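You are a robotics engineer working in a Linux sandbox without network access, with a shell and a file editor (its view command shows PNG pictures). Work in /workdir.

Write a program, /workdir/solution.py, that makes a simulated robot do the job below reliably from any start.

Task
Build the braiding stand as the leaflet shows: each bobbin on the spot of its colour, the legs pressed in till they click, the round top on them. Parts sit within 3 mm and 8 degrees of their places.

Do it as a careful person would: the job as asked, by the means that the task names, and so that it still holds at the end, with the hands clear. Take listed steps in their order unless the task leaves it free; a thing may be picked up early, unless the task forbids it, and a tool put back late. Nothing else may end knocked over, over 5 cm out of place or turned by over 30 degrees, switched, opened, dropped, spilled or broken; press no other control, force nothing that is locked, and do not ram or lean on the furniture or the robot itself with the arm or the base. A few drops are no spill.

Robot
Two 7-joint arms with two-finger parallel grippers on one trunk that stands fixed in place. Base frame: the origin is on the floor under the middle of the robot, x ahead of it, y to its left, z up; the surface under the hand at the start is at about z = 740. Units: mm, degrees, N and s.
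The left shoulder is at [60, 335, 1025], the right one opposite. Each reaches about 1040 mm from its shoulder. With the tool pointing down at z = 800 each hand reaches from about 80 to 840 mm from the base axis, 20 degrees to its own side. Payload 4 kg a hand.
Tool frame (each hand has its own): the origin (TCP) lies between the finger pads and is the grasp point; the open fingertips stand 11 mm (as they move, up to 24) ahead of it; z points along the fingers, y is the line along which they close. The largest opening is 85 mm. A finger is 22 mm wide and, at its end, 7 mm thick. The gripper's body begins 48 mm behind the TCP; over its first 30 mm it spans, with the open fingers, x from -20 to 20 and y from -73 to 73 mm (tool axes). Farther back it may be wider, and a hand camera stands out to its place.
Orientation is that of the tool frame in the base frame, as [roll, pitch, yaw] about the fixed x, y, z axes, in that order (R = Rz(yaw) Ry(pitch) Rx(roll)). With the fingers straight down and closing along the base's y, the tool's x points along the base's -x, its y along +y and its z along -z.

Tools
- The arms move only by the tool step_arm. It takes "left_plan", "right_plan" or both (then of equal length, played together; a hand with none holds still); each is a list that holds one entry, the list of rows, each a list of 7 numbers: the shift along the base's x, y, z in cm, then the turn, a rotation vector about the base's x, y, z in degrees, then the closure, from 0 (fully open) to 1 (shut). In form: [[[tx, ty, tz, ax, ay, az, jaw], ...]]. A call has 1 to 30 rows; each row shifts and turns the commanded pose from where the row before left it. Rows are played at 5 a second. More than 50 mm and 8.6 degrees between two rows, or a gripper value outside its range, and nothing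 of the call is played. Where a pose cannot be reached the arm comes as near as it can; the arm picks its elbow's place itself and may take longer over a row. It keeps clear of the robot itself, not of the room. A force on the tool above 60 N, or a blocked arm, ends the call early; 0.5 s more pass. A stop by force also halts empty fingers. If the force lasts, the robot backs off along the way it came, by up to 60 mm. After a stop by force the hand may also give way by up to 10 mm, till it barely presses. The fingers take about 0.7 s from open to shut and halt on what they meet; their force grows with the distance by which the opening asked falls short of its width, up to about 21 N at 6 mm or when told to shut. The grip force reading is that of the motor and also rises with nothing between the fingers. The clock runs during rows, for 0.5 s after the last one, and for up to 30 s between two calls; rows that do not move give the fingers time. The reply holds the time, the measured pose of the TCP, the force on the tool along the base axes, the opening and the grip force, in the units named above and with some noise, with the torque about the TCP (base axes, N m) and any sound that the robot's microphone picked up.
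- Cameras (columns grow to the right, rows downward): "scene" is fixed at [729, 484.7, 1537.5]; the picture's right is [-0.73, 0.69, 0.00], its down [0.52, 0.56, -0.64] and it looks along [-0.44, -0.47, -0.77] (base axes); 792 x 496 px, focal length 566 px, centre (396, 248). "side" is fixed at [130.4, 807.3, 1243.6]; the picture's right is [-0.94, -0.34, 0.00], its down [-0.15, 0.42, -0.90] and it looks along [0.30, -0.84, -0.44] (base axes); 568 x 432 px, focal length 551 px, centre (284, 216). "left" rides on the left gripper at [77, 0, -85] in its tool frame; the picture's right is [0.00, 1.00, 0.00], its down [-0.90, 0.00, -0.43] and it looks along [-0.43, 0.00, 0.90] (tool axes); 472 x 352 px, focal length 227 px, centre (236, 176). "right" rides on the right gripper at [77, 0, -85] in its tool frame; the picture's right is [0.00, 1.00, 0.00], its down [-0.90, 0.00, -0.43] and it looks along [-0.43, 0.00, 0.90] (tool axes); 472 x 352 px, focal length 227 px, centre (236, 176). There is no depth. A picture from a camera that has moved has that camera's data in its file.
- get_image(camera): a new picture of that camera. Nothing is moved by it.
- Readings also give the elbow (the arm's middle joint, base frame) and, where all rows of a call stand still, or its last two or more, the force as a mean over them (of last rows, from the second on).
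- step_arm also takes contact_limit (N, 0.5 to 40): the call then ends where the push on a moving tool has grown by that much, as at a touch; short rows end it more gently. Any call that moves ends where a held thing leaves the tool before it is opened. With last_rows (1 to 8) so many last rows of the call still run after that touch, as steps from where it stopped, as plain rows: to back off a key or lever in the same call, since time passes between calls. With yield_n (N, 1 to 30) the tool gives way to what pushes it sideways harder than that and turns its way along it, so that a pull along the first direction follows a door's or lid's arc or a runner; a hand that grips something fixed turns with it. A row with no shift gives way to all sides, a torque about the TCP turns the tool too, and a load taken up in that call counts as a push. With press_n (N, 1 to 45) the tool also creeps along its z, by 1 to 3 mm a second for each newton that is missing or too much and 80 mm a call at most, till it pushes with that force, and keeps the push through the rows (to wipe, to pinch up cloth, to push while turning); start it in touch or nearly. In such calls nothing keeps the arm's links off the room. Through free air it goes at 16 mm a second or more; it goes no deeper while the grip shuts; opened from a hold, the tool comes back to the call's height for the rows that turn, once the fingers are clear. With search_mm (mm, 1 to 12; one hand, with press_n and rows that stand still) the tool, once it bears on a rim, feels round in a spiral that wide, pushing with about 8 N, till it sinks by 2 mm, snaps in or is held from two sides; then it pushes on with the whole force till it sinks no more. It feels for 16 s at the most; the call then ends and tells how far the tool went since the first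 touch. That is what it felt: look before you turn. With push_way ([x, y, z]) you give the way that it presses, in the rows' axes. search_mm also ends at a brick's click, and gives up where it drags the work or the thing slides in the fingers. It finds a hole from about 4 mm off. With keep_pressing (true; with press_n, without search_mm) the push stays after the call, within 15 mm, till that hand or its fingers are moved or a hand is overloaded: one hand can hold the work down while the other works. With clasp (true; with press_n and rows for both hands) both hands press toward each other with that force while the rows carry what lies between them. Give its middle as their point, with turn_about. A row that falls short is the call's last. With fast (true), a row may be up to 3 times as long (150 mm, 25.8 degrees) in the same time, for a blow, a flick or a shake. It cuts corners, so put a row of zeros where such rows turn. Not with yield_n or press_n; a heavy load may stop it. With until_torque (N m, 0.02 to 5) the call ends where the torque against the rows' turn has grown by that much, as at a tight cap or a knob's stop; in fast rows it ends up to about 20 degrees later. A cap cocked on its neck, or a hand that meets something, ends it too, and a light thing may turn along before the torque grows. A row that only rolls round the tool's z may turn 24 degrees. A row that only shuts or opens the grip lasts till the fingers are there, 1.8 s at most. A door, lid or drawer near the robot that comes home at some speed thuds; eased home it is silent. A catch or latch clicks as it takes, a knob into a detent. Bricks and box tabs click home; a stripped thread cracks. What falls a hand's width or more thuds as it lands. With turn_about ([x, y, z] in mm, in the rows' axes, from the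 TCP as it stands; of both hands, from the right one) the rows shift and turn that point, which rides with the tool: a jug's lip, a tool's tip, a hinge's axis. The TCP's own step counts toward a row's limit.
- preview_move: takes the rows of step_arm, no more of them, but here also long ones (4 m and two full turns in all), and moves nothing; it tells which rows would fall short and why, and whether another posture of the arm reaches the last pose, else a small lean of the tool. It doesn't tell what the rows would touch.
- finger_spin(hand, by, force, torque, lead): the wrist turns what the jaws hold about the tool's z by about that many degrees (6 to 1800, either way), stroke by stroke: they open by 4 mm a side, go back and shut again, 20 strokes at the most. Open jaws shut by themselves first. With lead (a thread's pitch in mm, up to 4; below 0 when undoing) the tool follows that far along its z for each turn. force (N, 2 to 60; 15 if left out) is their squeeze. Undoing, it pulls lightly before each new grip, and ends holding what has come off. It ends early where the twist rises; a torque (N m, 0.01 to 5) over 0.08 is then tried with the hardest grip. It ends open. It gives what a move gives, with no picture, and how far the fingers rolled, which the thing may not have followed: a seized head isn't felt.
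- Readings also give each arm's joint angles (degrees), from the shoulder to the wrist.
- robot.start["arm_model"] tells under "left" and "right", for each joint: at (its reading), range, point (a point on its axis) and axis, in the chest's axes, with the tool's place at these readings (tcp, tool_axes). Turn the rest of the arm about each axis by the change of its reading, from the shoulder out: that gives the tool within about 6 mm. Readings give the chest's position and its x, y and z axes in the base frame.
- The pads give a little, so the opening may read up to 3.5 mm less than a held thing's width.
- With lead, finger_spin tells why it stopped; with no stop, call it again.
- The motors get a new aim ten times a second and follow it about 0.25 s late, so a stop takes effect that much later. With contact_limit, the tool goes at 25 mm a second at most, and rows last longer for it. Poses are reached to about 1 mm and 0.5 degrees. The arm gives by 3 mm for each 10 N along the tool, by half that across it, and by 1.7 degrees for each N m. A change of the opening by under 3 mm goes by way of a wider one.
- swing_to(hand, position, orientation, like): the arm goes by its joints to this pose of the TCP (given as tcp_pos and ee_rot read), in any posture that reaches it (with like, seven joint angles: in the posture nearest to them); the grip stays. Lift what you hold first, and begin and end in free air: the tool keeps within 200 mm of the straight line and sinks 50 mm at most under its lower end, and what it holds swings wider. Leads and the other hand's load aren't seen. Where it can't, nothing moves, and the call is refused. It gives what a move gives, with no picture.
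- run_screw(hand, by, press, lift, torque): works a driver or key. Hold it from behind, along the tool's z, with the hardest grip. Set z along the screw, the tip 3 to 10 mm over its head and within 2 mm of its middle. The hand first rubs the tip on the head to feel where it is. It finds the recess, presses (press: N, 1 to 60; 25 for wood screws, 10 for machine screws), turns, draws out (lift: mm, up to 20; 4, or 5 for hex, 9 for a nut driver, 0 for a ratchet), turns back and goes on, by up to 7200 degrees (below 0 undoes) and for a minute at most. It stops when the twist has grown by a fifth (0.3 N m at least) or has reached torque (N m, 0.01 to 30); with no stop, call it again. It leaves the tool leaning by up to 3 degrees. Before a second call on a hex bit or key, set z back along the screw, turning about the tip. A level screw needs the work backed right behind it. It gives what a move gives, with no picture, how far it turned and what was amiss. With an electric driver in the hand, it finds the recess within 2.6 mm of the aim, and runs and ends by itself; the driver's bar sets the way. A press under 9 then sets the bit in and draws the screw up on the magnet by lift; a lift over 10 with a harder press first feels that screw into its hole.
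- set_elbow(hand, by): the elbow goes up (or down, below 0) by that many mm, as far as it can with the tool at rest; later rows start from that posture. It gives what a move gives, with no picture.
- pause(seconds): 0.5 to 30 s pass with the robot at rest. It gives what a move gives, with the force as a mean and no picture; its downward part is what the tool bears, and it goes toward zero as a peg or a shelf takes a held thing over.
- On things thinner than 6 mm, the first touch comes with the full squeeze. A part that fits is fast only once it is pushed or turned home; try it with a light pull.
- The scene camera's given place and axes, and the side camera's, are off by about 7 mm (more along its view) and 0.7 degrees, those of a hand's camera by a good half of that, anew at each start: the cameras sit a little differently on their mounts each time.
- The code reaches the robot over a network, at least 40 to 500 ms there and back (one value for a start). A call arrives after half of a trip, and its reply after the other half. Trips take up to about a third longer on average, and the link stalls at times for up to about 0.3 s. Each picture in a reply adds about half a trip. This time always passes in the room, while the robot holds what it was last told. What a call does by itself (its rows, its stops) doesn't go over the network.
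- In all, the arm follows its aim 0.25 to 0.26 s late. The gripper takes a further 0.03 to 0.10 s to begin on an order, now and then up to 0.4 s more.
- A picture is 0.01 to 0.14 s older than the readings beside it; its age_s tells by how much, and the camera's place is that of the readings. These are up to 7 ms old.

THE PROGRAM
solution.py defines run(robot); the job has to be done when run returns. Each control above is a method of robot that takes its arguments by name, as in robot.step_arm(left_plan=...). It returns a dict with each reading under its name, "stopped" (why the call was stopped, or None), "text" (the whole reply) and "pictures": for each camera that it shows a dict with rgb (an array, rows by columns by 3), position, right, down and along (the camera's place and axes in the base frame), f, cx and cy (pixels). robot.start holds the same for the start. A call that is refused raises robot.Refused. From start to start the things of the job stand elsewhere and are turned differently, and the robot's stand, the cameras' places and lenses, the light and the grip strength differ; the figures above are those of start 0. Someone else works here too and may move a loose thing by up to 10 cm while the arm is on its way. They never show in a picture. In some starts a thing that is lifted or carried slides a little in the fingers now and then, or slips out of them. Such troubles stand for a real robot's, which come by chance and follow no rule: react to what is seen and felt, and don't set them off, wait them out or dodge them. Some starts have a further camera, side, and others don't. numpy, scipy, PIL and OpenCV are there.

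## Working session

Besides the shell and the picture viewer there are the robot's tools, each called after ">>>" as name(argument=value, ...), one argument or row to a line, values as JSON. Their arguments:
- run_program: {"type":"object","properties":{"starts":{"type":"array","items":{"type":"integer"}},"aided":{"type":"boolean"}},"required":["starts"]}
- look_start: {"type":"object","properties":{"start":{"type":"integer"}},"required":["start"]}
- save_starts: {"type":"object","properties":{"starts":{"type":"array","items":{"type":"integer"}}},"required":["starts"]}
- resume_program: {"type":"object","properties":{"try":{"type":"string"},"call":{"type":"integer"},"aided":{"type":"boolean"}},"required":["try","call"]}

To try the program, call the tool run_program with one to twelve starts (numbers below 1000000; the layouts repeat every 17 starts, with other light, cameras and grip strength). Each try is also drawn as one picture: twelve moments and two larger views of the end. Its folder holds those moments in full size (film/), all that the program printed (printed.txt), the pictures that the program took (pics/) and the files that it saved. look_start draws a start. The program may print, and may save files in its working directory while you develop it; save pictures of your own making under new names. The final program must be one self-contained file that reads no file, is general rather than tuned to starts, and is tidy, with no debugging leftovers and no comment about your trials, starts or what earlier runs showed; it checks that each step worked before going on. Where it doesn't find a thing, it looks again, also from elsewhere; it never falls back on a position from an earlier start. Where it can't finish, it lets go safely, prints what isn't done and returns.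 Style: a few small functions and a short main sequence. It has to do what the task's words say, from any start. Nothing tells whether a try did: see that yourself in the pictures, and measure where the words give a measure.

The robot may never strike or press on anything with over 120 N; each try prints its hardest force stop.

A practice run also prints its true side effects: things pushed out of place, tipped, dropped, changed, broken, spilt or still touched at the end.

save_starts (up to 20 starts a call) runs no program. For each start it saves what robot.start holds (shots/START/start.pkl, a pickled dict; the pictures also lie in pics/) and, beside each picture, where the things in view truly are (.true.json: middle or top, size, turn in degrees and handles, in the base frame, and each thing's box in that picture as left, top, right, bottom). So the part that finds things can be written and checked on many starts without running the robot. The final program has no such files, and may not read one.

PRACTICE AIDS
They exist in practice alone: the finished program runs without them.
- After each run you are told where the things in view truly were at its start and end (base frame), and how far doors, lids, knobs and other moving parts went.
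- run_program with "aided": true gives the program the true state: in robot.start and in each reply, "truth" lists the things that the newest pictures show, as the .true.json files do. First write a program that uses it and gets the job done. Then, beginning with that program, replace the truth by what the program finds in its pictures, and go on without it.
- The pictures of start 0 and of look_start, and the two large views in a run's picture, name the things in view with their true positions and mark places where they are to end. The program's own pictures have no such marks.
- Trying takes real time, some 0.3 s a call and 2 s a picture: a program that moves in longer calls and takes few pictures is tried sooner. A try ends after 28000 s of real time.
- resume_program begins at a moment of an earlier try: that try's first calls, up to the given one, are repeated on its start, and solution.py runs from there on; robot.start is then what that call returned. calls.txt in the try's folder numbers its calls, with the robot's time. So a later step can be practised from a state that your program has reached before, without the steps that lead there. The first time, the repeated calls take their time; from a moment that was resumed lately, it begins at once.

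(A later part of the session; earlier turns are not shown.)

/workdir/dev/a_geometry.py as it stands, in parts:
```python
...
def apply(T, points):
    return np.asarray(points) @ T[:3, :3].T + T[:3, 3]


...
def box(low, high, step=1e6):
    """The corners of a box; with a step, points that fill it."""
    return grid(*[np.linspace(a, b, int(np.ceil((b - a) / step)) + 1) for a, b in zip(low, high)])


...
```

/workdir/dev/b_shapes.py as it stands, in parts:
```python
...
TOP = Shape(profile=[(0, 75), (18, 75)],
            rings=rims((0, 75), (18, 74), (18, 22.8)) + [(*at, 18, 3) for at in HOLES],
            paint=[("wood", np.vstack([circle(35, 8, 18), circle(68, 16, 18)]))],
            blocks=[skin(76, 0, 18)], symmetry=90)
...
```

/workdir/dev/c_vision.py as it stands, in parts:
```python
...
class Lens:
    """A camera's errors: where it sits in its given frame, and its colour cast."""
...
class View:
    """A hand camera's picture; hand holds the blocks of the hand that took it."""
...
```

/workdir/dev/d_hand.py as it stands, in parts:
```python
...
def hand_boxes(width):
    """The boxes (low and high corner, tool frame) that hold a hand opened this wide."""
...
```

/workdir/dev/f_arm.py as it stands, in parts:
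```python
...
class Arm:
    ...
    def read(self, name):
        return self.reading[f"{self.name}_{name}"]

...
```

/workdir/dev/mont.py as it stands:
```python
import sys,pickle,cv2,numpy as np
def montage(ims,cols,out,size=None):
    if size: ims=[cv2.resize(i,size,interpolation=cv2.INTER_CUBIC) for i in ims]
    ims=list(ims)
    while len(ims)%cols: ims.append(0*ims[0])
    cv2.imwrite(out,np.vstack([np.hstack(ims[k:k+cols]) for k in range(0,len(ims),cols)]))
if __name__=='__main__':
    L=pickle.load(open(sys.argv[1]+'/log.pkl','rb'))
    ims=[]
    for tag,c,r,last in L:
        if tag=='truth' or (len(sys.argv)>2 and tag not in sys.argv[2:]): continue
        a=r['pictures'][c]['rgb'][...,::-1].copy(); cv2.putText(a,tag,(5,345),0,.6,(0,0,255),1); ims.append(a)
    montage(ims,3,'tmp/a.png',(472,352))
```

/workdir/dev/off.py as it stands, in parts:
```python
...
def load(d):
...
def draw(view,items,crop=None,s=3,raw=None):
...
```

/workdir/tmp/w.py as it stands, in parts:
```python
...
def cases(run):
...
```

```bash
cd /workdir; cat dev/c_vision.py dev/e_scene.py
```

```text
# ---------------------------------------------------------------- pictures

COLOURS = {"red": [(-25, 18, 0.5, 1)], "yellow": [(30, 65, 0.5, 1)], "green": [(75, 165, 0.3, 1)],
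           "blue": [(212, 270, 0.3, 1)], "wood": [(28, 100, 0.08, 0.45), (28, 44, 0.45, 0.7)],
           "mat": [(160, 225, 0.07, 0.4)], "white": [(-60, 300, 0, 0.17)]}      # ranges of hue and saturation


@dataclass
class Lens:
    """A camera's errors: where it sits in its given frame, and its colour cast."""
    mount: np.ndarray = field(default_factory=pose)
    cast: np.ndarray = field(default_factory=lambda: np.ones(3))


class View:
    """A hand camera's picture; hand holds the blocks of the hand that took it."""

    def __init__(self, picture, lens, hand):
        self.rgb = picture["rgb"].astype(np.float32)
        self.image = cv2.GaussianBlur(self.rgb, (0, 0), 0.7)
        self.focus, self.centre = picture["f"], np.array([picture["cx"], picture["cy"]]) - 0.5
        axes = Rotation.from_matrix(np.transpose([picture[k] for k in ("right", "down", "along")]))
        self.given = pose(picture["position"], axes.as_rotvec(degrees=True))
        self.lens, self.hand = lens, hand
        self.prepare([])

    def prepare(self, blocks):
        """Sorts the pixels by colour, and notes up to which height the hand or the blocks hide things."""
        blank = np.zeros(self.image.shape[:2], np.float32)
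        cover = draw_heights(blank.copy(), blocks, self.project)
        cover[draw_heights(blank, self.hand, self.project) > 0] = np.inf
        self.cover = cv2.dilate(cover, np.ones((3, 3)))
        hue, saturation, _ = cv2.split(cv2.cvtColor(np.float32(self.rgb / self.lens.cast), cv2.COLOR_RGB2HSV))
        hue = (hue + 60) % 360 - 60
        self.coloured = {name: np.any([(hue >= h0) & (hue < h1) & (saturation >= s0) & (saturation <= s1)
                                       for h0, h1, s0, s1 in ranges], 0) for name, ranges in COLOURS.items()}

    @cached_property
    def edge_distance(self):
        """For eight directions, each pixel's distance from the nearest edge of that direction."""
        slopes = [cv2.Sobel(32 * np.sqrt(self.image), -1, *order) for order in ((1, 0), (0, 1))]
        strongest = np.hypot(*slopes).argmax(2)[..., None]
        dx, dy = [np.take_along_axis(slope, strongest, 2)[..., 0] for slope in slopes]
        edge = cv2.Canny(np.int16(dx), np.int16(dy), 30, 55, L2gradient=True) > 0
        way = np.arctan2(dy, dx) * 8 / np.pi
        return np.array([cv2.distanceTransform(np.uint8(~edge | (abs((way - k + 4) % 8 - 4) > 1)),
                                               cv2.DIST_L2, 3) for k in range(8)])

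    @property
    def eye(self):
        return apply(self.given, self.lens.mount[:3, 3])

    def project(self, points):
        camera = self.given @ self.lens.mount
        local = (points - camera[:3, 3]) @ camera[:3, :3]
        return self.focus * local[..., :2] / np.maximum(local[..., 2:], 1.0) + self.centre

    def pixels(self, points):
        """Rows and columns of the points, and which of them are in sight."""
        u, v = np.moveaxis(self.project(points).round().astype(int), -1, 0)
        rows, columns = self.cover.shape
        inside = (u > 2) & (u < columns - 3) & (v > 2) & (v < rows - 3)
        at = v * inside, u * inside
        return at, inside & (points[..., 2] > self.cover[at] - 4)

    def across(self, points, directions):
        """Unit vectors in the picture that are square to these edges."""
        along = unit(self.project(points + 0.1 * directions) - self.project(points))
        return along[:, ::-1] * (1, -1)


def match_edges(view, shape, T, reach):
    """For the shape's edge points: the point, the picture's edge within reach (px), its normal."""
    points, directions = shape.outline(apply(inv(T), view.eye))
    seen = view.pixels(apply(T, points))[1]
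    points, directions = points[seen], directions[seen]
    if not len(points):
        return points, np.zeros((0, 2)), np.zeros((0, 2))
    start = view.project(apply(T, points))
    normal = view.across(apply(T, points), directions @ T[:3, :3].T)
    steps = np.arange(-reach - 1.25, reach + 1.3, 0.5)
    strips = (start[:, None] + steps[:, None] * normal[:, None]).astype(np.float32)
    colours = cv2.remap(view.image, strips, None, cv2.INTER_CUBIC, borderMode=cv2.BORDER_REPLICATE)
    contrast = norm(colours[:, 3:] - colours[:, :-3], axis=2)
    before, here, after = contrast[:, :-2], contrast[:, 1:-1], contrast[:, 2:]
    offsets = steps[1:-4] + 0.75
    merit = here * (here >= np.maximum(np.maximum(before, after), 7)) * np.exp(-(offsets / reach) ** 2)
    best = np.arange(len(points)), merit.argmax(1)
    fine = 0.25 * (before - after)[best] / np.minimum((before + after - 2 * here)[best], -1e-3)
    found = merit[best] > 0
    return points[found], (start + (offsets[best[1]] + fine)[:, None] * normal)[found], normal[found]


def misses(views, matches, T):
    """How far (px) the shape's edges at pose T are from the edges matched to them."""
    return np.concatenate([((view.project(apply(T, points)) - edge) * normal).sum(1)
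                           for view, (points, edge, normal) in zip(views, matches)])


def solve(residuals, count, scale):
    """Robust least squares for parameters that are each expected to lie within about 1."""
    x = np.zeros(count)
    for _ in range(6):
        r = residuals(x)
        J = np.transpose([residuals(x + step) - r for step in 1e-3 * np.eye(count)]) / 1e-3
        weighted = J.T / (1 + (r / scale) ** 2) / (1.5 + scale) ** 2
        x -= np.linalg.solve(weighted @ J + np.eye(count), weighted @ r + x)
    return x


def fit(shape, T, views, spread, axes=np.eye(3), reaches=(4, 2.5, 1.5)):
    """The pose near T that suits the pictures best.

    spread tells how far it may shift (mm) along and turn (degrees) about each of the axes.
    """
    def varied(x):
        step = x * spread
        return moved(T, axes @ step[:3], axes @ step[3:], shape.middle)

    best = T
    for reach in reaches:
        matches = [match_edges(view, shape, best, reach) for view in views]
        best = varied(solve(lambda x: misses(views, matches, varied(x)), 6, reach / 3))
    return best


def calibrate(lens, views, bases):
    """Sets the lens's mount so that all views show one base; gives that base's pose."""
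    first = bases[0]

    def varied(x):
        step = x * (4, 4, 6, 0.5, 0.5, 0.5, 8, 8, 8, 0.3, 0.3, 2)
        lens.mount = pose(step[:3], step[3:6])
        return moved(first, step[6:9], step[9:])

    for reach in (2.5, 2, 1.5):
        matches = [match_edges(view, BASE, base, reach) for view, base in zip(views, bases)]
        bases = [varied(solve(lambda x: misses(views, matches, varied(x)), 12, reach / 3))] * len(views)
    return bases[0]


def colour_cast(views, base):
    """The camera's tint, from the red, green and blue spots, which add up to a known near-grey."""
    spots = [apply(base, circle(14, 8, BASE_TOP) + (*SPOTS[colour], 0)) for colour in ("red", "green", "blue")]
    total = sum(np.median(np.vstack([view.image[view.pixels(spot)[0]] for view in views]), 0)
                for spot in spots) / (1.05, 1, 1.08)
    return total / total.mean()


def likeness(shape, T, views, shifts=np.zeros((1, 3)), slack=0.0):
    """For each shift of T, how well the pictures show the shape's edges and paint there: 0 to 1."""
    edges, paint, marks = np.zeros((3, 2, len(shifts)))
    for view in views:
        eye = apply(inv(T), view.eye)
        points, directions = (array[::2 if slack else 1] for array in shape.outline(eye))
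        normal = view.across(apply(T, points), directions @ T[:3, :3].T)
        way = np.round(np.arctan2(normal[:, 1], normal[:, 0]) * 8 / np.pi).astype(int) % 8
        at, seen = view.pixels(apply(T, points) + shifts[:, None])
        tolerance = 1 + (slack + 0.6) * view.focus / norm(eye - shape.middle)
        near = np.clip(1.5 - view.edge_distance[(way, *at)] / tolerance, 0, 1)
        edges += (near * seen).sum(1), seen.sum(1)
        for tally, faces in ((paint, shape.paint), (marks, shape.marks)):
            for colour, points in faces:
                at, seen = view.pixels(apply(T, points[shape.shows(points, eye, 0.35)]) + shifts[:, None])
                tally += (view.coloured[colour][at] & seen).sum(1), seen.sum(1)
    colouring = (paint[0] + 0.5) / (paint[1] + 1) * (marks[0] + 2) / (marks[1] + 2)
    return edges[0] / (edges[1] + 10) * np.sqrt(colouring)


def search(shape, views, guesses, extent, step, spread, axes=np.eye(3)):
    """The best pose within the extent (mm along the axes) of any of the guesses, and its likeness."""
    shifts = box(np.negative(extent), extent, step) @ axes.T
    scores = [likeness(shape, T, views, shifts, step / 2) for T in guesses]
    ranked = sorted(zip(scores, guesses), key=lambda pair: -pair[0].max())
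    fits = [fit(shape, moved(T, shifts[score.argmax()]), views, spread, axes) for score, T in ranked[:5]]
    return max(((T, likeness(shape, T, views)[0]) for T in fits), key=lambda pair: pair[1])


def steady(near, far, margin=0.08):
    """Of two fits, the near one, unless the far one is clearly better."""
    return far if far[1] > near[1] + margin else near


def patches(colour, views, places, count=7):
    """Those of the places at which the pictures agree best on this colour."""
    votes, voters = np.zeros((2, len(places)))
    for view in views:
        at, seen = view.pixels(places)
        votes += seen * np.sqrt(cv2.blur(np.float32(view.coloured[colour]), (11, 11)).clip(0)[at])
        voters += seen
    votes /= voters + 1
    found = []
    while len(found) < count and votes.max() > 0.05:
        found.append(places[votes.argmax()])
        votes[norm(places - found[-1], axis=1) < 30] = 0
    return found


# ---------------------------------------------------------------- what stands where

FLAT, FREE = (8, 8, 2, 0.1, 0.1, 3), (6, 6, 5, 8, 8, 8)     # how far a fit may move a thing
GLIMPSED, SEEN, SURE, PLAIN = 0.2, 0.3, 0.45, 0.57          # grades of likeness
LEANS = (0, 15, -15, 25, -25, 35, -35, 45, -45, 55, -55, 75, -75, 90, -90)


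@dataclass(eq=False)
class Grasp:
    """A way to hold a part."""
    pose: np.ndarray        # of the tool, in the part's frame
    width: float            # between the pads
    opening: float          # of the fingers as they come and go
    cost: float


def grasps(width, heights, leans=LEANS, offsets=(0,), rolls=(0,), depths=(10, 16, 24)):
    """Grasps at these heights on a part's axis; the tool leans to the axis, or rolls to take the part's ends."""
    return [Grasp(pose((0, offset, height), (roll, lean, 0)) @ DOWN @ pose(UP * -depth), width, width + spare,
                  depth / 4 + abs(height - heights[0]) / 6 + (abs(lean) + abs(roll)) / 10 - spare / 2)
            for height, lean, offset, roll, depth, spare in product(heights, leans, offsets, rolls, depths, (14, 8))
            if depth < 24 or 30 < lean < 60 or roll]


@dataclass
class Kind:
    """How a part is handled."""
    entry: float            # how far it goes into or onto its place
    held: float             # the height at which it is mostly held
    grasps: list


WEIGHT_KIND = Kind(8, 24, grasps(28, (24, 20)) + grasps(48, [24], [0], rolls=(90, -90), depths=(10, 16)))
BOBBIN_KIND = Kind(22, 16, grasps(36, (16, 19, 22, 28)) + grasps(38, [19], [0], rolls=(90, -90)))
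LEG_KIND = Kind(14, 160, grasps(18, (160, 175)) + grasps(18, (100, 75, 125, 50, 30), (90, -90)))
TOP_KIND = Kind(10, 9, grasps(55, (2, 14), (0, 12, -12), (47.5, -47.5)))


@dataclass(eq=False)
class Thing:
    name: str
    shape: Shape
    kind: Kind = None
    seat: np.ndarray = None     # where it is to end, in the frame of the stand's base
    pose: np.ndarray = None     # where it last was
    missed: np.ndarray = None   # the tool's pose at a grasp that has just failed
    lost: bool = True           # it has to be looked for
    clicked: bool = False
    done: bool = False

    @property
    def middle(self):
        return apply(self.pose, self.shape.middle)

    def variants(self):
        """Other poses that look much like the thing's own."""
        if self.shape is BASE:
            return [spun(self.pose, turn) for turn in range(-6, 7, 2)]
        if self.shape is TOP:
            return [spun(self.pose, turn) for turn in range(-45, 45, 3)]
        tilts = np.array([1, 2, 3]) * (1.5 if self.shape is LEG else 10)
        return [moved(self.pose, turn=tilt * self.pose[:3, :3] @ way, about=self.shape.middle)
                for tilt in tilts for way in circle(1, 8)]


class Relief:
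    """The heights of what stands on the table."""

    def __init__(self, blocks, floor):
        heights = draw_heights(np.zeros((1000, 700), np.float32), blocks, self.cells)
        self.heights = {0: np.maximum(heights, np.float32(floor))}

    @staticmethod
    def cells(points):
        return np.clip((points[..., :2] + (300, 1000)) / 2, 0, (699, 999))

    def under(self, points, margin=0):
        """The greatest height within the margin of each point."""
        if margin not in self.heights:
            disc = cv2.getStructuringElement(cv2.MORPH_ELLIPSE, (margin + 1, margin + 1))
            self.heights[margin] = cv2.dilate(self.heights[0], disc)
        column, row = np.moveaxis(self.cells(points).round().astype(int), -1, 0)
        return self.heights[margin][row, column]

    def bridge(self, place, way, along):
        """The slope, and the height at the place, of a rod that comes to rest over these distances from it."""
        slopes = np.linspace(-0.7, 0.7, 41).round(3)
        levels = (self.under(place + along[:, None] * way, 2) - slopes[:, None] * along).max(1)
        lowest = np.argmin(levels + slopes * along.mean())
        return slopes[lowest], levels[lowest]

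    def overlap(self, poses, body, margin):
        """How deep the body's points reach into the relief at each of the poses."""
        points = body @ poses[:, :3, :3].transpose(0, 2, 1) + poses[:, None, :3, 3]
        return (self.under(points, margin) - points[..., 2]).max(1)


class Scene:
    def __init__(self):
        self.base, self.board = Thing("base", BASE), Thing("board", BOARD)
        self.leaflet = Thing("leaflet", LEAFLET)
        self.weight = Thing("counterweight", WEIGHT, WEIGHT_KIND, pose(UP * 12))
        self.bobbins = [Thing(f"{colour} bobbin", bobbin_shape(colour), BOBBIN_KIND, pose((*at, BASE_TOP)))
                        for colour, at in SPOTS.items()]
        self.legs = [Thing(f"leg {n}", LEG, LEG_KIND) for n in range(1, 5)]
        self.top = Thing("round top", TOP, TOP_KIND, pose(UP * 200))
        self.things = [self.base, self.board, self.leaflet, self.top, *self.legs, *self.bobbins, self.weight]

    @property
    def parts(self):
        """In the leaflet's order."""
        return [self.weight, *self.bobbins, *self.legs, self.top]

    def to_do(self):
        return [part for part in self.parts if not part.done]

    def place_of(self, part):
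        return self.base.pose @ part.seat

    def blocks(self, *without):
        return [apply(thing.pose, block) for thing in self.things
                if thing.pose is not None and thing not in without for block in thing.shape.blocks]

    def relief(self, *without, least=0, cushion=0):
        """The heights of all other things; those over the mat's are raised by the cushion.

        As long as the tall things aren't found, they are taken to stand everywhere.
        """
        if self.board.lost or self.leaflet.lost:
            return Relief([], TABLE_Z + 275)
        table = self.board.pose[2, 3]
        return Relief([block + UP * cushion * (block[:, 2].max() > table + MAT_TOP + 5)
                       for block in self.blocks(*without)], table + least)

    def move(self, thing, T):
        """Notes where a thing is; what has been built goes with the base."""
        thing.pose, thing.lost = T, False
        for part in self.parts:
            if part.done:
                part.pose = self.place_of(part)

    def prepare(self, views, thing):
        blocks = self.blocks(thing, self.board)
        for view in views:
            view.prepare(blocks)

    def confirm(self, thing, views):
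        """Looks for a thing where it was thought to be, and tells whether it is there."""
        self.prepare(views, thing)
        T, score = self.refine(thing, views)
        if score < PLAIN:
            T, score = steady((T, score), self.refine(replace(thing, pose=T), views), 0.03)
        thing.lost = score < SEEN
        if not thing.lost:
            self.move(thing, T)
        return not thing.lost

    def refine(self, thing, views):
        """The pose near the thing's own that suits the pictures, and its likeness."""
        shape, T = thing.shape, thing.pose
        if shape is BASE:
            return steady(search(shape, views, [T], (0, 0, 0), 3, (2, 2, 0.5, 0.05, 0.05, 1)),
                          search(shape, views, thing.variants(), (12, 12, 0), 3, FLAT))
        others = search(shape, views, thing.variants(), (9, 9, 6), 3, FREE)
        return others if shape is TOP else steady(search(shape, views, [T], (9, 9, 6), 3, FREE), others)

    def find(self, thing, views):
        """The thing's likeliest pose anywhere in the pictures, and its likeness."""
        self.prepare(views, thing)
        others, best = self.relief(thing, self.top), (None, 0)

        def has_room(T):
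            middle = apply(T, thing.shape.middle)
            return not thing.kind or others.under(middle) < middle[2] + 6

        for guesses, extent, step in self.hunches(thing, views):
            guesses = list(filter(has_room, guesses))
            if guesses:
                T, score = search(thing.shape, views, guesses, (*extent, 0), step, FREE if thing.kind else FLAT)
                if score > best[1] and has_room(T):
                    best = T, score
            if best[1] > PLAIN:
                break
        if thing.kind and best[1]:
            best = self.refine(replace(thing, pose=best[0]), views)
        return (self.top_end_up(thing, best[0]), best[1]) if thing in self.bobbins and best[1] else best

    def hunches(self, thing, views):
        """Poses at which to seek a thing, the likeliest kind first; how far round them; in which steps."""
        places = box((150, -950, TABLE_Z + 28), (1000, 950, TABLE_Z + 28), 5)
        is_near = (abs(places[:, :2]) <= (850, 650)).all(1)
        near, far = places[is_near], places[~is_near]
        if thing is self.base:
            yield [pose((*place[:2], TABLE_Z + MAT_TOP), UP * turn) @ pose((70, 0, 0))
                   for place in patches("red", views, near) for turn in range(0, 360, 6)], (18, 18), 6
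        elif thing is self.board:
            yield [spun(raised(self.base.pose, -MAT_TOP), turn) for turn in range(-35, 36, 5)], (140, 140), 12
        elif thing is self.leaflet:
            yield [pose((680, 0, TABLE_Z), UP * turn) for turn in range(-35, 36, 5)], (220, 300), 16
        elif thing is self.top:
            yield [self.place_of(thing)], (20, 20), 4
            yield [raised(self.board.pose, height) for height in (24, MAT_TOP, 0)], (225, 450), 9
        else:
            tilts = np.vstack([circle(0, 1), circle(6, 8), circle(12, 16)])
            yield [self.board.pose @ pose(hole, tilt) for hole in RACK for tilt in tilts if thing in self.legs], (4, 4), 4
            yield [] if thing.seat is None else [self.place_of(thing)], (12, 12), 4
            for region in (near, near + 20 * UP, near + 42 * UP, far - 10 * UP):
                yield self.rests(thing, views, region), (12, 12), 4

    def rests(self, part, views, places):
        """The ways in which a small part can stand, lie or lean at those places where its colour shows."""
        colour, painted = part.shape.paint[0]
        (radius, _, length), height = part.shape.hull.max(0), painted[:, 2].mean()
        ground, props = self.relief(*self.parts, self.leaflet), self.relief(part, self.top, self.leaflet, *self.legs)
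        poses = []
        for place in patches(colour, views, places[self.relief(part, self.top).under(places) < places[:, 2] + 6]):
            levels = np.unique(ground.under(place + circle(15, 6)))
            poses += [pose((*place[:2], level)) for level in levels]
            for way in circle(1, 72 if part.shape is LEG else 18):
                leaning = props.bridge(place, way, np.linspace(0, length, 40) - height)
                for slope, level in {leaning, *((0, level) for level in levels)}:
                    axis = unit(way + slope * UP)
                    poses.append(pointing(axis, (*place[:2], level + radius * np.hypot(1, slope)) - height * axis))
        return poses

    def top_end_up(self, bobbin, T):
        """A bobbin's ends look alike. Its top is the upper end, else as before, else away from the board."""
        middle = bobbin.shape.middle
        outward = self.board.pose[:3, :3] @ (apply(inv(self.board.pose) @ T, middle) / (*BOARD_HALF, np.inf)) ** 9
        top = unit(outward) if bobbin.pose is None else bobbin.pose[:3, 2]
        return T if T[:3, 2] @ (top + 2 * UP) > 0 else moved(T, turn=180 * T[:3, 1], about=middle)

    def settled(self, part):
        """The part's pose with its y level; made upright or level, and set on the ground, if it nearly is."""
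        height, axis = part.kind.held, part.pose[:3, 2]
        held = apply(part.pose, UP * height)
        if angle(axis, UP) < 10:
            axis = UP
        elif abs(axis[2]) < 0.05:
            axis = unit(axis * (1, 1, 0))
        T = pointing(axis, held - height * axis)
        gap = self.relief(*self.parts).under(held) - apply(T, part.shape.hull)[:, 2].min()
        return raised(T, gap) if abs(gap) < 5 else T

    def in_place(self, part):
        """Whether the part is seen down in its seat, which leaves it less play than is allowed."""
        off, doubt = inv(self.place_of(part)) @ part.pose, max(part.kind.entry / 2, 5)
        shift = apply(off, part.shape.middle) - part.shape.middle
        return norm(shift[:2]) < doubt and abs(shift[2]) < doubt and angle(off[:3, 2], UP) < 1.5 * doubt
```

```bash
cd /workdir; cat dev/hook.py dev/drops.py tmp/ed.py tmp/y1.py; ls runs | tail -30
```

```text
# ---- development hook: records every call, traces the steps
import pickle as _pickle, traceback as _tb, time as _time
np.set_printoptions(suppress=True, linewidth=200, precision=1)
_S = {'truth': {}, 'n': 0, 't': 0, 'pics': 0}
_trace = []
_print = print
def _say(*a): _trace.append(' '.join(map(str, (f"[{_S['n']} {_S['t']:.0f}s p{_S['pics']}]", *a))))
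def print(*a): _say('PRINT', *a); _print(*a)
class _Spy:
    def __init__(s, robot):
        s._r, s.start, s.Refused = robot, robot.start, robot.Refused
        s.log = [('start', {}, robot.start)]
    def __getattr__(s, name):
        def call(**kw):
            try: out = getattr(s._r, name)(**kw)
            except s.Refused as e:
                _say('REFUSED', name, e); raise
            s.log.append((name, kw, out)); _S['n'] += 1; _S['t'] = out.get('time_s', _S['t'])
            if name == 'swing_to': _say('SWING', kw['hand'], [o[2].get(kw['hand'] + '_joint angles') for o in s.log if kw['hand'] + '_joint angles' in o[2]][-2:], out['text'][:60].replace(chr(10), ' '))
            if name == 'get_image': _S['pics'] += 1; _S['truth'] = out.get('truth', [])
            else:
                odd = [l for l in out['text'].split('\n') if any(w in l for w in ("heard", "stopped", "short", "out of reach", "felt", "search", "sank"))]
                if odd: _say('   >', ' | '.join(l.split('; the commanded')[0].replace('the force on the tool changed by as much as was asked', 'touch')[:170] for l in odd), {k: v for k, v in kw.items() if 'plan' not in k}, [out.get(k[:-4] + 'wrist_force') for k in kw if 'plan' in k])
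            return out
        return call
def _err(thing):
    if thing.pose is None: return ''
    key = thing.name.split()[0]
    c = apply(thing.pose, thing.shape.middle)
    tt = [t for t in _S['truth'] if key in t['name']]
    tilt = angle(thing.pose[:3, 2], UP)
    if not tt: return f"at {c} tilt {tilt:.1f}"
    t = min(tt, key=lambda t: norm(c - t['centre']))
    return f"at {c} tilt {tilt:.1f}/{t['tilt']} err {c - t['centre']}"
def _inhand(arm):
    c = apply(arm.load.pose, arm.load.shape.middle)
    tt = [t for t in _S['truth'] if arm.load.name.split()[0] in t['name']]
    return f"TRUE {apply(inv(arm.pose), min(tt, key=lambda t: norm(c - t['centre']))['centre'])}" if tt else ''
def _wrap(owner, name, tell):
    f = owner[name] if isinstance(owner, dict) else getattr(owner, name)
    def g(*a, **k):
        t = _time.process_time()
        r = f(*a, **k)
        m = tell(r, *a, **k)
        if m: _say(name, m, f"({_time.process_time() - t:.0f}s)" if _time.process_time() - t > 3 else '')
        return r
    owner.__setitem__(name, g) if isinstance(owner, dict) else setattr(owner, name, g)
_G = globals()
def _at(th, T): return _err(replace(th, pose=T))
_wrap(_G, 'steady', lambda r, a, b, *m: _S.update(pair=(_S['pair'] + ' ' if m == (0.17,) else '') + f"{a[1]:.2f}/{b[1]:.2f}{'!' if r is b else ''}"))
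_wrap(Scene, 'refine', lambda r, *a: _S.update(score=r[1]))
_wrap(Scene, 'find', lambda r, s, th, v: (len(v) > 1) and f"{th.name} {r[1]:.2f} {_at(th, r[0])}")
_wrap(Scene, 'confirm', lambda r, s, th, v: f"{th.name} {r} {_S['score']:.2f} ({_S.get('pair')}) {_err(th)}")
_wrap(_G, 'tune', lambda r, arm, *a: f'{arm.name} {r}')
_wrap(_G, 'calibrate', lambda r, lens, v, b: f"{np.r_[difference(pose(), lens.mount)]} {[round(float(likeness(BASE, r, [x])[0]), 2) for x in v]} {_at(Thing('base', BASE), r)}")
_wrap(_G, 'check_grip', lambda r, arm, **k: f"{_S['pair']} w {arm.read('gripper_width')} grip {apply(arm.grip, arm.load.shape.middle)} {_inhand(arm)} axis {np.degrees(arm.grip[:2, 2])} {_err(arm.load)} off {apply(inv(arm.scene.place_of(arm.load)), arm.load.pose[:3, 3])}")
_wrap(_G, 'choose_grasp', lambda r, part, *a, **k: f"===== {part.name} " + (f"{r[0].name} w{r[1].width}/{r[1].opening} in part {r[1].pose[:3, 3]} {r[1].pose[:3, 2] * 10} at {r[2][:3, 3]} z {r[2][:3, 2] * 10} posture {np.array(posture(r[0].side, r[2]))}" if r else 'NONE'))
_wrap(_G, 'insert', lambda r, arm: f"{r} short {arm.load.pose[2, 3] - arm.scene.place_of(arm.load)[2, 3]:.1f}" if arm.load else str(r))
_cases = []
_cg = check_grip
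def check_grip(arm, **k):
    prior = arm.grip
    v = _cg(arm, **k)
    _cases.append(dict(n=_S['n'], first=bool(k), name=arm.load.name, side=arm.name, mount=arm.lens.mount, cast=arm.lens.cast, tool=arm.pose, width=arm.read('gripper_width'), prior=prior, grip=arm.grip, base=arm.scene.base.pose, blocks=arm.scene.blocks(arm.load, arm.scene.board, arm.scene.base)))
    return v
_run = run
def run(robot):
    spy = _Spy(robot)
    try:
        _run(spy)
    except Exception:
        print(_tb.format_exc())
    finally:
        open('trace.txt', 'w').write('\n'.join(_trace) + '\n')
        _pickle.dump(spy.log, open('log.pkl', 'wb')); _pickle.dump(_cases, open('cases.pkl', 'wb'))

# ---- development test: lets some small parts fall on their way, to practise the recovery
_plan = Arm.plan
_call = Arm.call
_D = {}
def _dropping_call(self, control, **kw):
    if 'rng' not in _D:
        _D['rng'] = rng = np.random.default_rng(int(abs(sum(self.robot.start['left_tcp_pos']) * 1000 + self.robot.start['pictures']['left']['rgb'].sum())))
        sc = self.scene
        _D['due'] = {p: rng.uniform(0.1, 0.95) for p in rng.choice([sc.weight, *sc.bobbins], 4, replace=False)}
    part = self.load
    if control == 'step_arm' and part in _D['due'] and len(kw) == 1:
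        rows = kw[self.name + '_plan'][0]
        if norm(np.sum(rows, 0)[:2]) > 6 and len(rows) > 3:
            k = max(0, int(_D['due'].pop(part) * len(rows)) - 2)
            for row in rows[k:k + 3]: row[6] = 1 - (self.grasp.width + 6) / 85
            del rows[k + 4:]
            rows += [[0] * 6 + [1]] * min(3, 30 - len(rows))
            _say('DROP', part.name, 'from', part.middle + 10 * np.sum(rows[:k + 1], 0)[:3], 'base', self.scene.base.middle)
    return _call(self, control, **kw)
Arm.call = _dropping_call
def sub(f,a,b,n=1):
    f='/workdir/dev/'+f
    s=open(f).read(); assert s.count(a)>=1,(f,a); assert n==0 or s.count(a)==n,(f,a,s.count(a)); open(f,'w').write(s.replace(a,b))
def cut(f,a,b,new):
    f='/workdir/dev/'+f
    s=open(f).read(); i=s.index(a); j=s.index(b,i) if b else len(s); open(f,'w').write(s[:i]+new+s[j:])
exec(open('/workdir/dev/off.py').read())
for d in sorted(glob.glob('/workdir/runs/01[4-9]*')):
    try: C=pickle.load(open(d+'/cases.pkl','rb'))
    except Exception: continue
    C=[c for c in C if 'top' in c['name']]
    if not C: continue
    L=pickle.load(open(d+'/log.pkl','rb'));out=[]
    for c in C:
        tt=[t for t in L[c['n']][2].get('truth',[]) if 'top' in t['name']]
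        T=c['tool']@c['grip']
        if tt: out.append(f"{(heading(T)-tt[0]['yaw']+45)%90-45:.1f}/{(heading(T)-heading(c['base'])+45)%90-45:.1f}")
    bt=[t for o in L[:C[-1]['n']] for t in o[2].get('truth',[]) if 'base' in t['name']][-1]
    srch=[round(o[2]['time_s']-L[i-1][2]['time_s']) for i,o in enumerate(L) if i>C[0]['n'] and 'search_mm' in o[1]]
    print(d[-11:],out,'base',round((heading(c['base'])-bt['yaw']+45)%90-45,1),srch)
015_start20
015_start23
015_start24
015_start25
015_start26
015_start31
015_start33
016_start34
016_start38
016_start41
016_start44
016_start47
016_start49
017_start52
017_start53
017_start56
017_start57
017_start59
017_start63
017_start65
017_start67
018_start56
019_start68
019_start71
019_start73
019_start74
019_start77
019_start78
019_start81
019_start83
```

```bash
cd /workdir; cat dev/off.py; python tmp/y1.py 2>&1 | tail -40
```

```text
import pickle,glob,sys,time
src=''.join(open(f).read() for f in sorted(glob.glob('/workdir/dev/[a-h]_*.py')))
exec(compile(src,'sol','exec'))
np.set_printoptions(suppress=True,linewidth=200,precision=2)
sys.path.insert(0,'/workdir/dev')
from mont import montage
def load(d):
    L=pickle.load(open(d+'/log.pkl','rb'))
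    T={}
    for n,kw,o in L:
        for t in o.get('truth',[]):
            k=t['name']
            if k=='stand leg': k=k+str(t['centre'][:2])
            T.setdefault(k,t)
    P={h:[o['pictures'][h] for n,kw,o in L if n=='get_image' and kw['camera']==h] for h in('left','right')}
    return L,T,P
def draw(view,items,crop=None,s=3,raw=None):
    im=np.clip(view.image[...,::-1],0,255).astype(np.uint8)
    if raw is not None: im=raw['rgb'][...,::-1].copy()
    o=np.zeros(2)
    if crop:
        sh,T=items[0]; c=view.project(apply(T,sh.middle)); o=c.round()-crop
        im=cv2.warpAffine(im,np.array([[1,0,-o[0]],[0,1,-o[1]]],float),(2*crop,2*crop))
    im=cv2.resize(im,None,fx=s,fy=s,interpolation=cv2.INTER_CUBIC)
    for sh,T in items:
        p,_=sh.outline(apply(inv(T),view.eye))
        for u in (view.project(apply(T,p))-o+.5)*s-.5:
            if abs(u).max()<5000: cv2.circle(im,tuple(int(round(v)) for v in u),1 if s>3 else 0,(255,0,255),-1)
    return im
014_start10 ['-1.0/0.2', '-0.1/9.0', '-0.1/0.2', '-0.1/0.2', '-0.2/0.1'] base -0.3 []
014_start11 ['0.0/0.1', '-0.0/0.0', '0.0/0.0'] base 0.0 []
014_start13 ['2.2/4.6', '-0.6/4.8', '-0.4/0.1'] base -0.4 []
014_start15 ['2.0/2.6', '-0.2/-1.6', '0.6/0.3', '0.7/0.4'] base 0.3 []
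014_start16 ['1.6/3.3', '-0.4/-1.7', '-0.1/0.0'] base -0.2 []
/014_start2 ['-0.7/-0.5', '-0.3/0.9', '1.9/1.9', '0.5/-1.4'] base -0.1 [3]
/014_start5 ['0.6/0.4', '-0.1/-0.3', '0.0/0.9', '0.4/0.3'] base 0.2 []
015_start18 ['0.4/0.3', '0.5/-0.6', '-0.1/-0.0'] base -0.0 []
015_start20 ['0.1/-0.0', '-0.0/-0.2', '-0.3/-0.2', '0.4/0.5'] base -0.1 []
015_start23 ['-0.7/0.2', '-0.3/0.6', '2.6/2.3'] base 0.3 []
015_start25 ['1.2/0.1', '1.0/-0.1', '0.7/-0.3'] base 0.0 []
015_start26 ['-0.1/1.1', '-0.1/0.1', '0.4/0.3'] base 0.1 []
015_start33 ['2.7/3.1', '5.1/0.6', '4.9/0.1', '5.3/0.4'] base -0.1 [9]
017_start52 ['-0.3/-0.2', '-0.9/0.3', '-0.3/0.6'] base 0.1 []
017_start53 ['0.3/-0.8', '0.5/-0.7', '0.9/-0.1', '0.7/0.7'] base -0.0 []
017_start57 ['0.3/0.2', '-0.4/-21.4', '-0.3/-0.2'] base -0.1 []
017_start59 ['0.6/1.9', '2.0/1.3', '1.2/-0.5', '0.9/-0.8', '0.3/-0.5'] base -0.3 []
017_start63 ['0.4/0.9', '0.2/-0.2', '-0.0/0.2'] base -0.2 []
017_start65 ['-1.2/-0.1', '-0.3/0.8', '0.3/0.2'] base 0.1 []
017_start67 ['-1.3/-2.5', '-1.2/-1.3', '-1.2/-0.2'] base -0.0 []
018_start56 ['0.4/1.1', '0.9/-0.4', '0.9/-0.1', '0.3/-0.8'] base 0.1 []
019_start68 ['2.0/2.2', '1.4/-0.4', '0.1/-1.8', '0.2/0.3'] base -0.1 []
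019_start74 ['-0.3/-0.5', '-2.1/4.8', '-1.9/-0.9', '-0.3/1.7'] base -0.0 [17]
```

```bash
cd /workdir; cat > tmp/y2.py <<'E'
exec(open('/workdir/dev/off.py').read())
ims=[]
for d,k in (('015_start33',0),('015_start33',3),('019_start74',1),('015_start23',2),('014_start13',0),('014_start2',2)):
    d='/workdir/runs/'+d
    C=[c for c in pickle.load(open(d+'/cases.pkl','rb')) if 'top' in c['name']]
    L=pickle.load(open(d+'/log.pkl','rb'))
    c=C[k]
    pic=L[c['n']][2]['pictures'][c['side']]
    v=View(pic,Lens(c['mount'],c['cast']),[apply(c['tool'],box(*b)) for b in hand_boxes(c['width'])[:7]])
    ims.append(draw(v,[(TOP,c['tool']@c['grip'])],s=2,raw=pic))
im=np.vstack([np.hstack(ims[i:i+2]) for i in range(0,6,2)])
cv2.imwrite('tmp/a.png',im)
E
python tmp/y2.py
```

```text
(no output)
```

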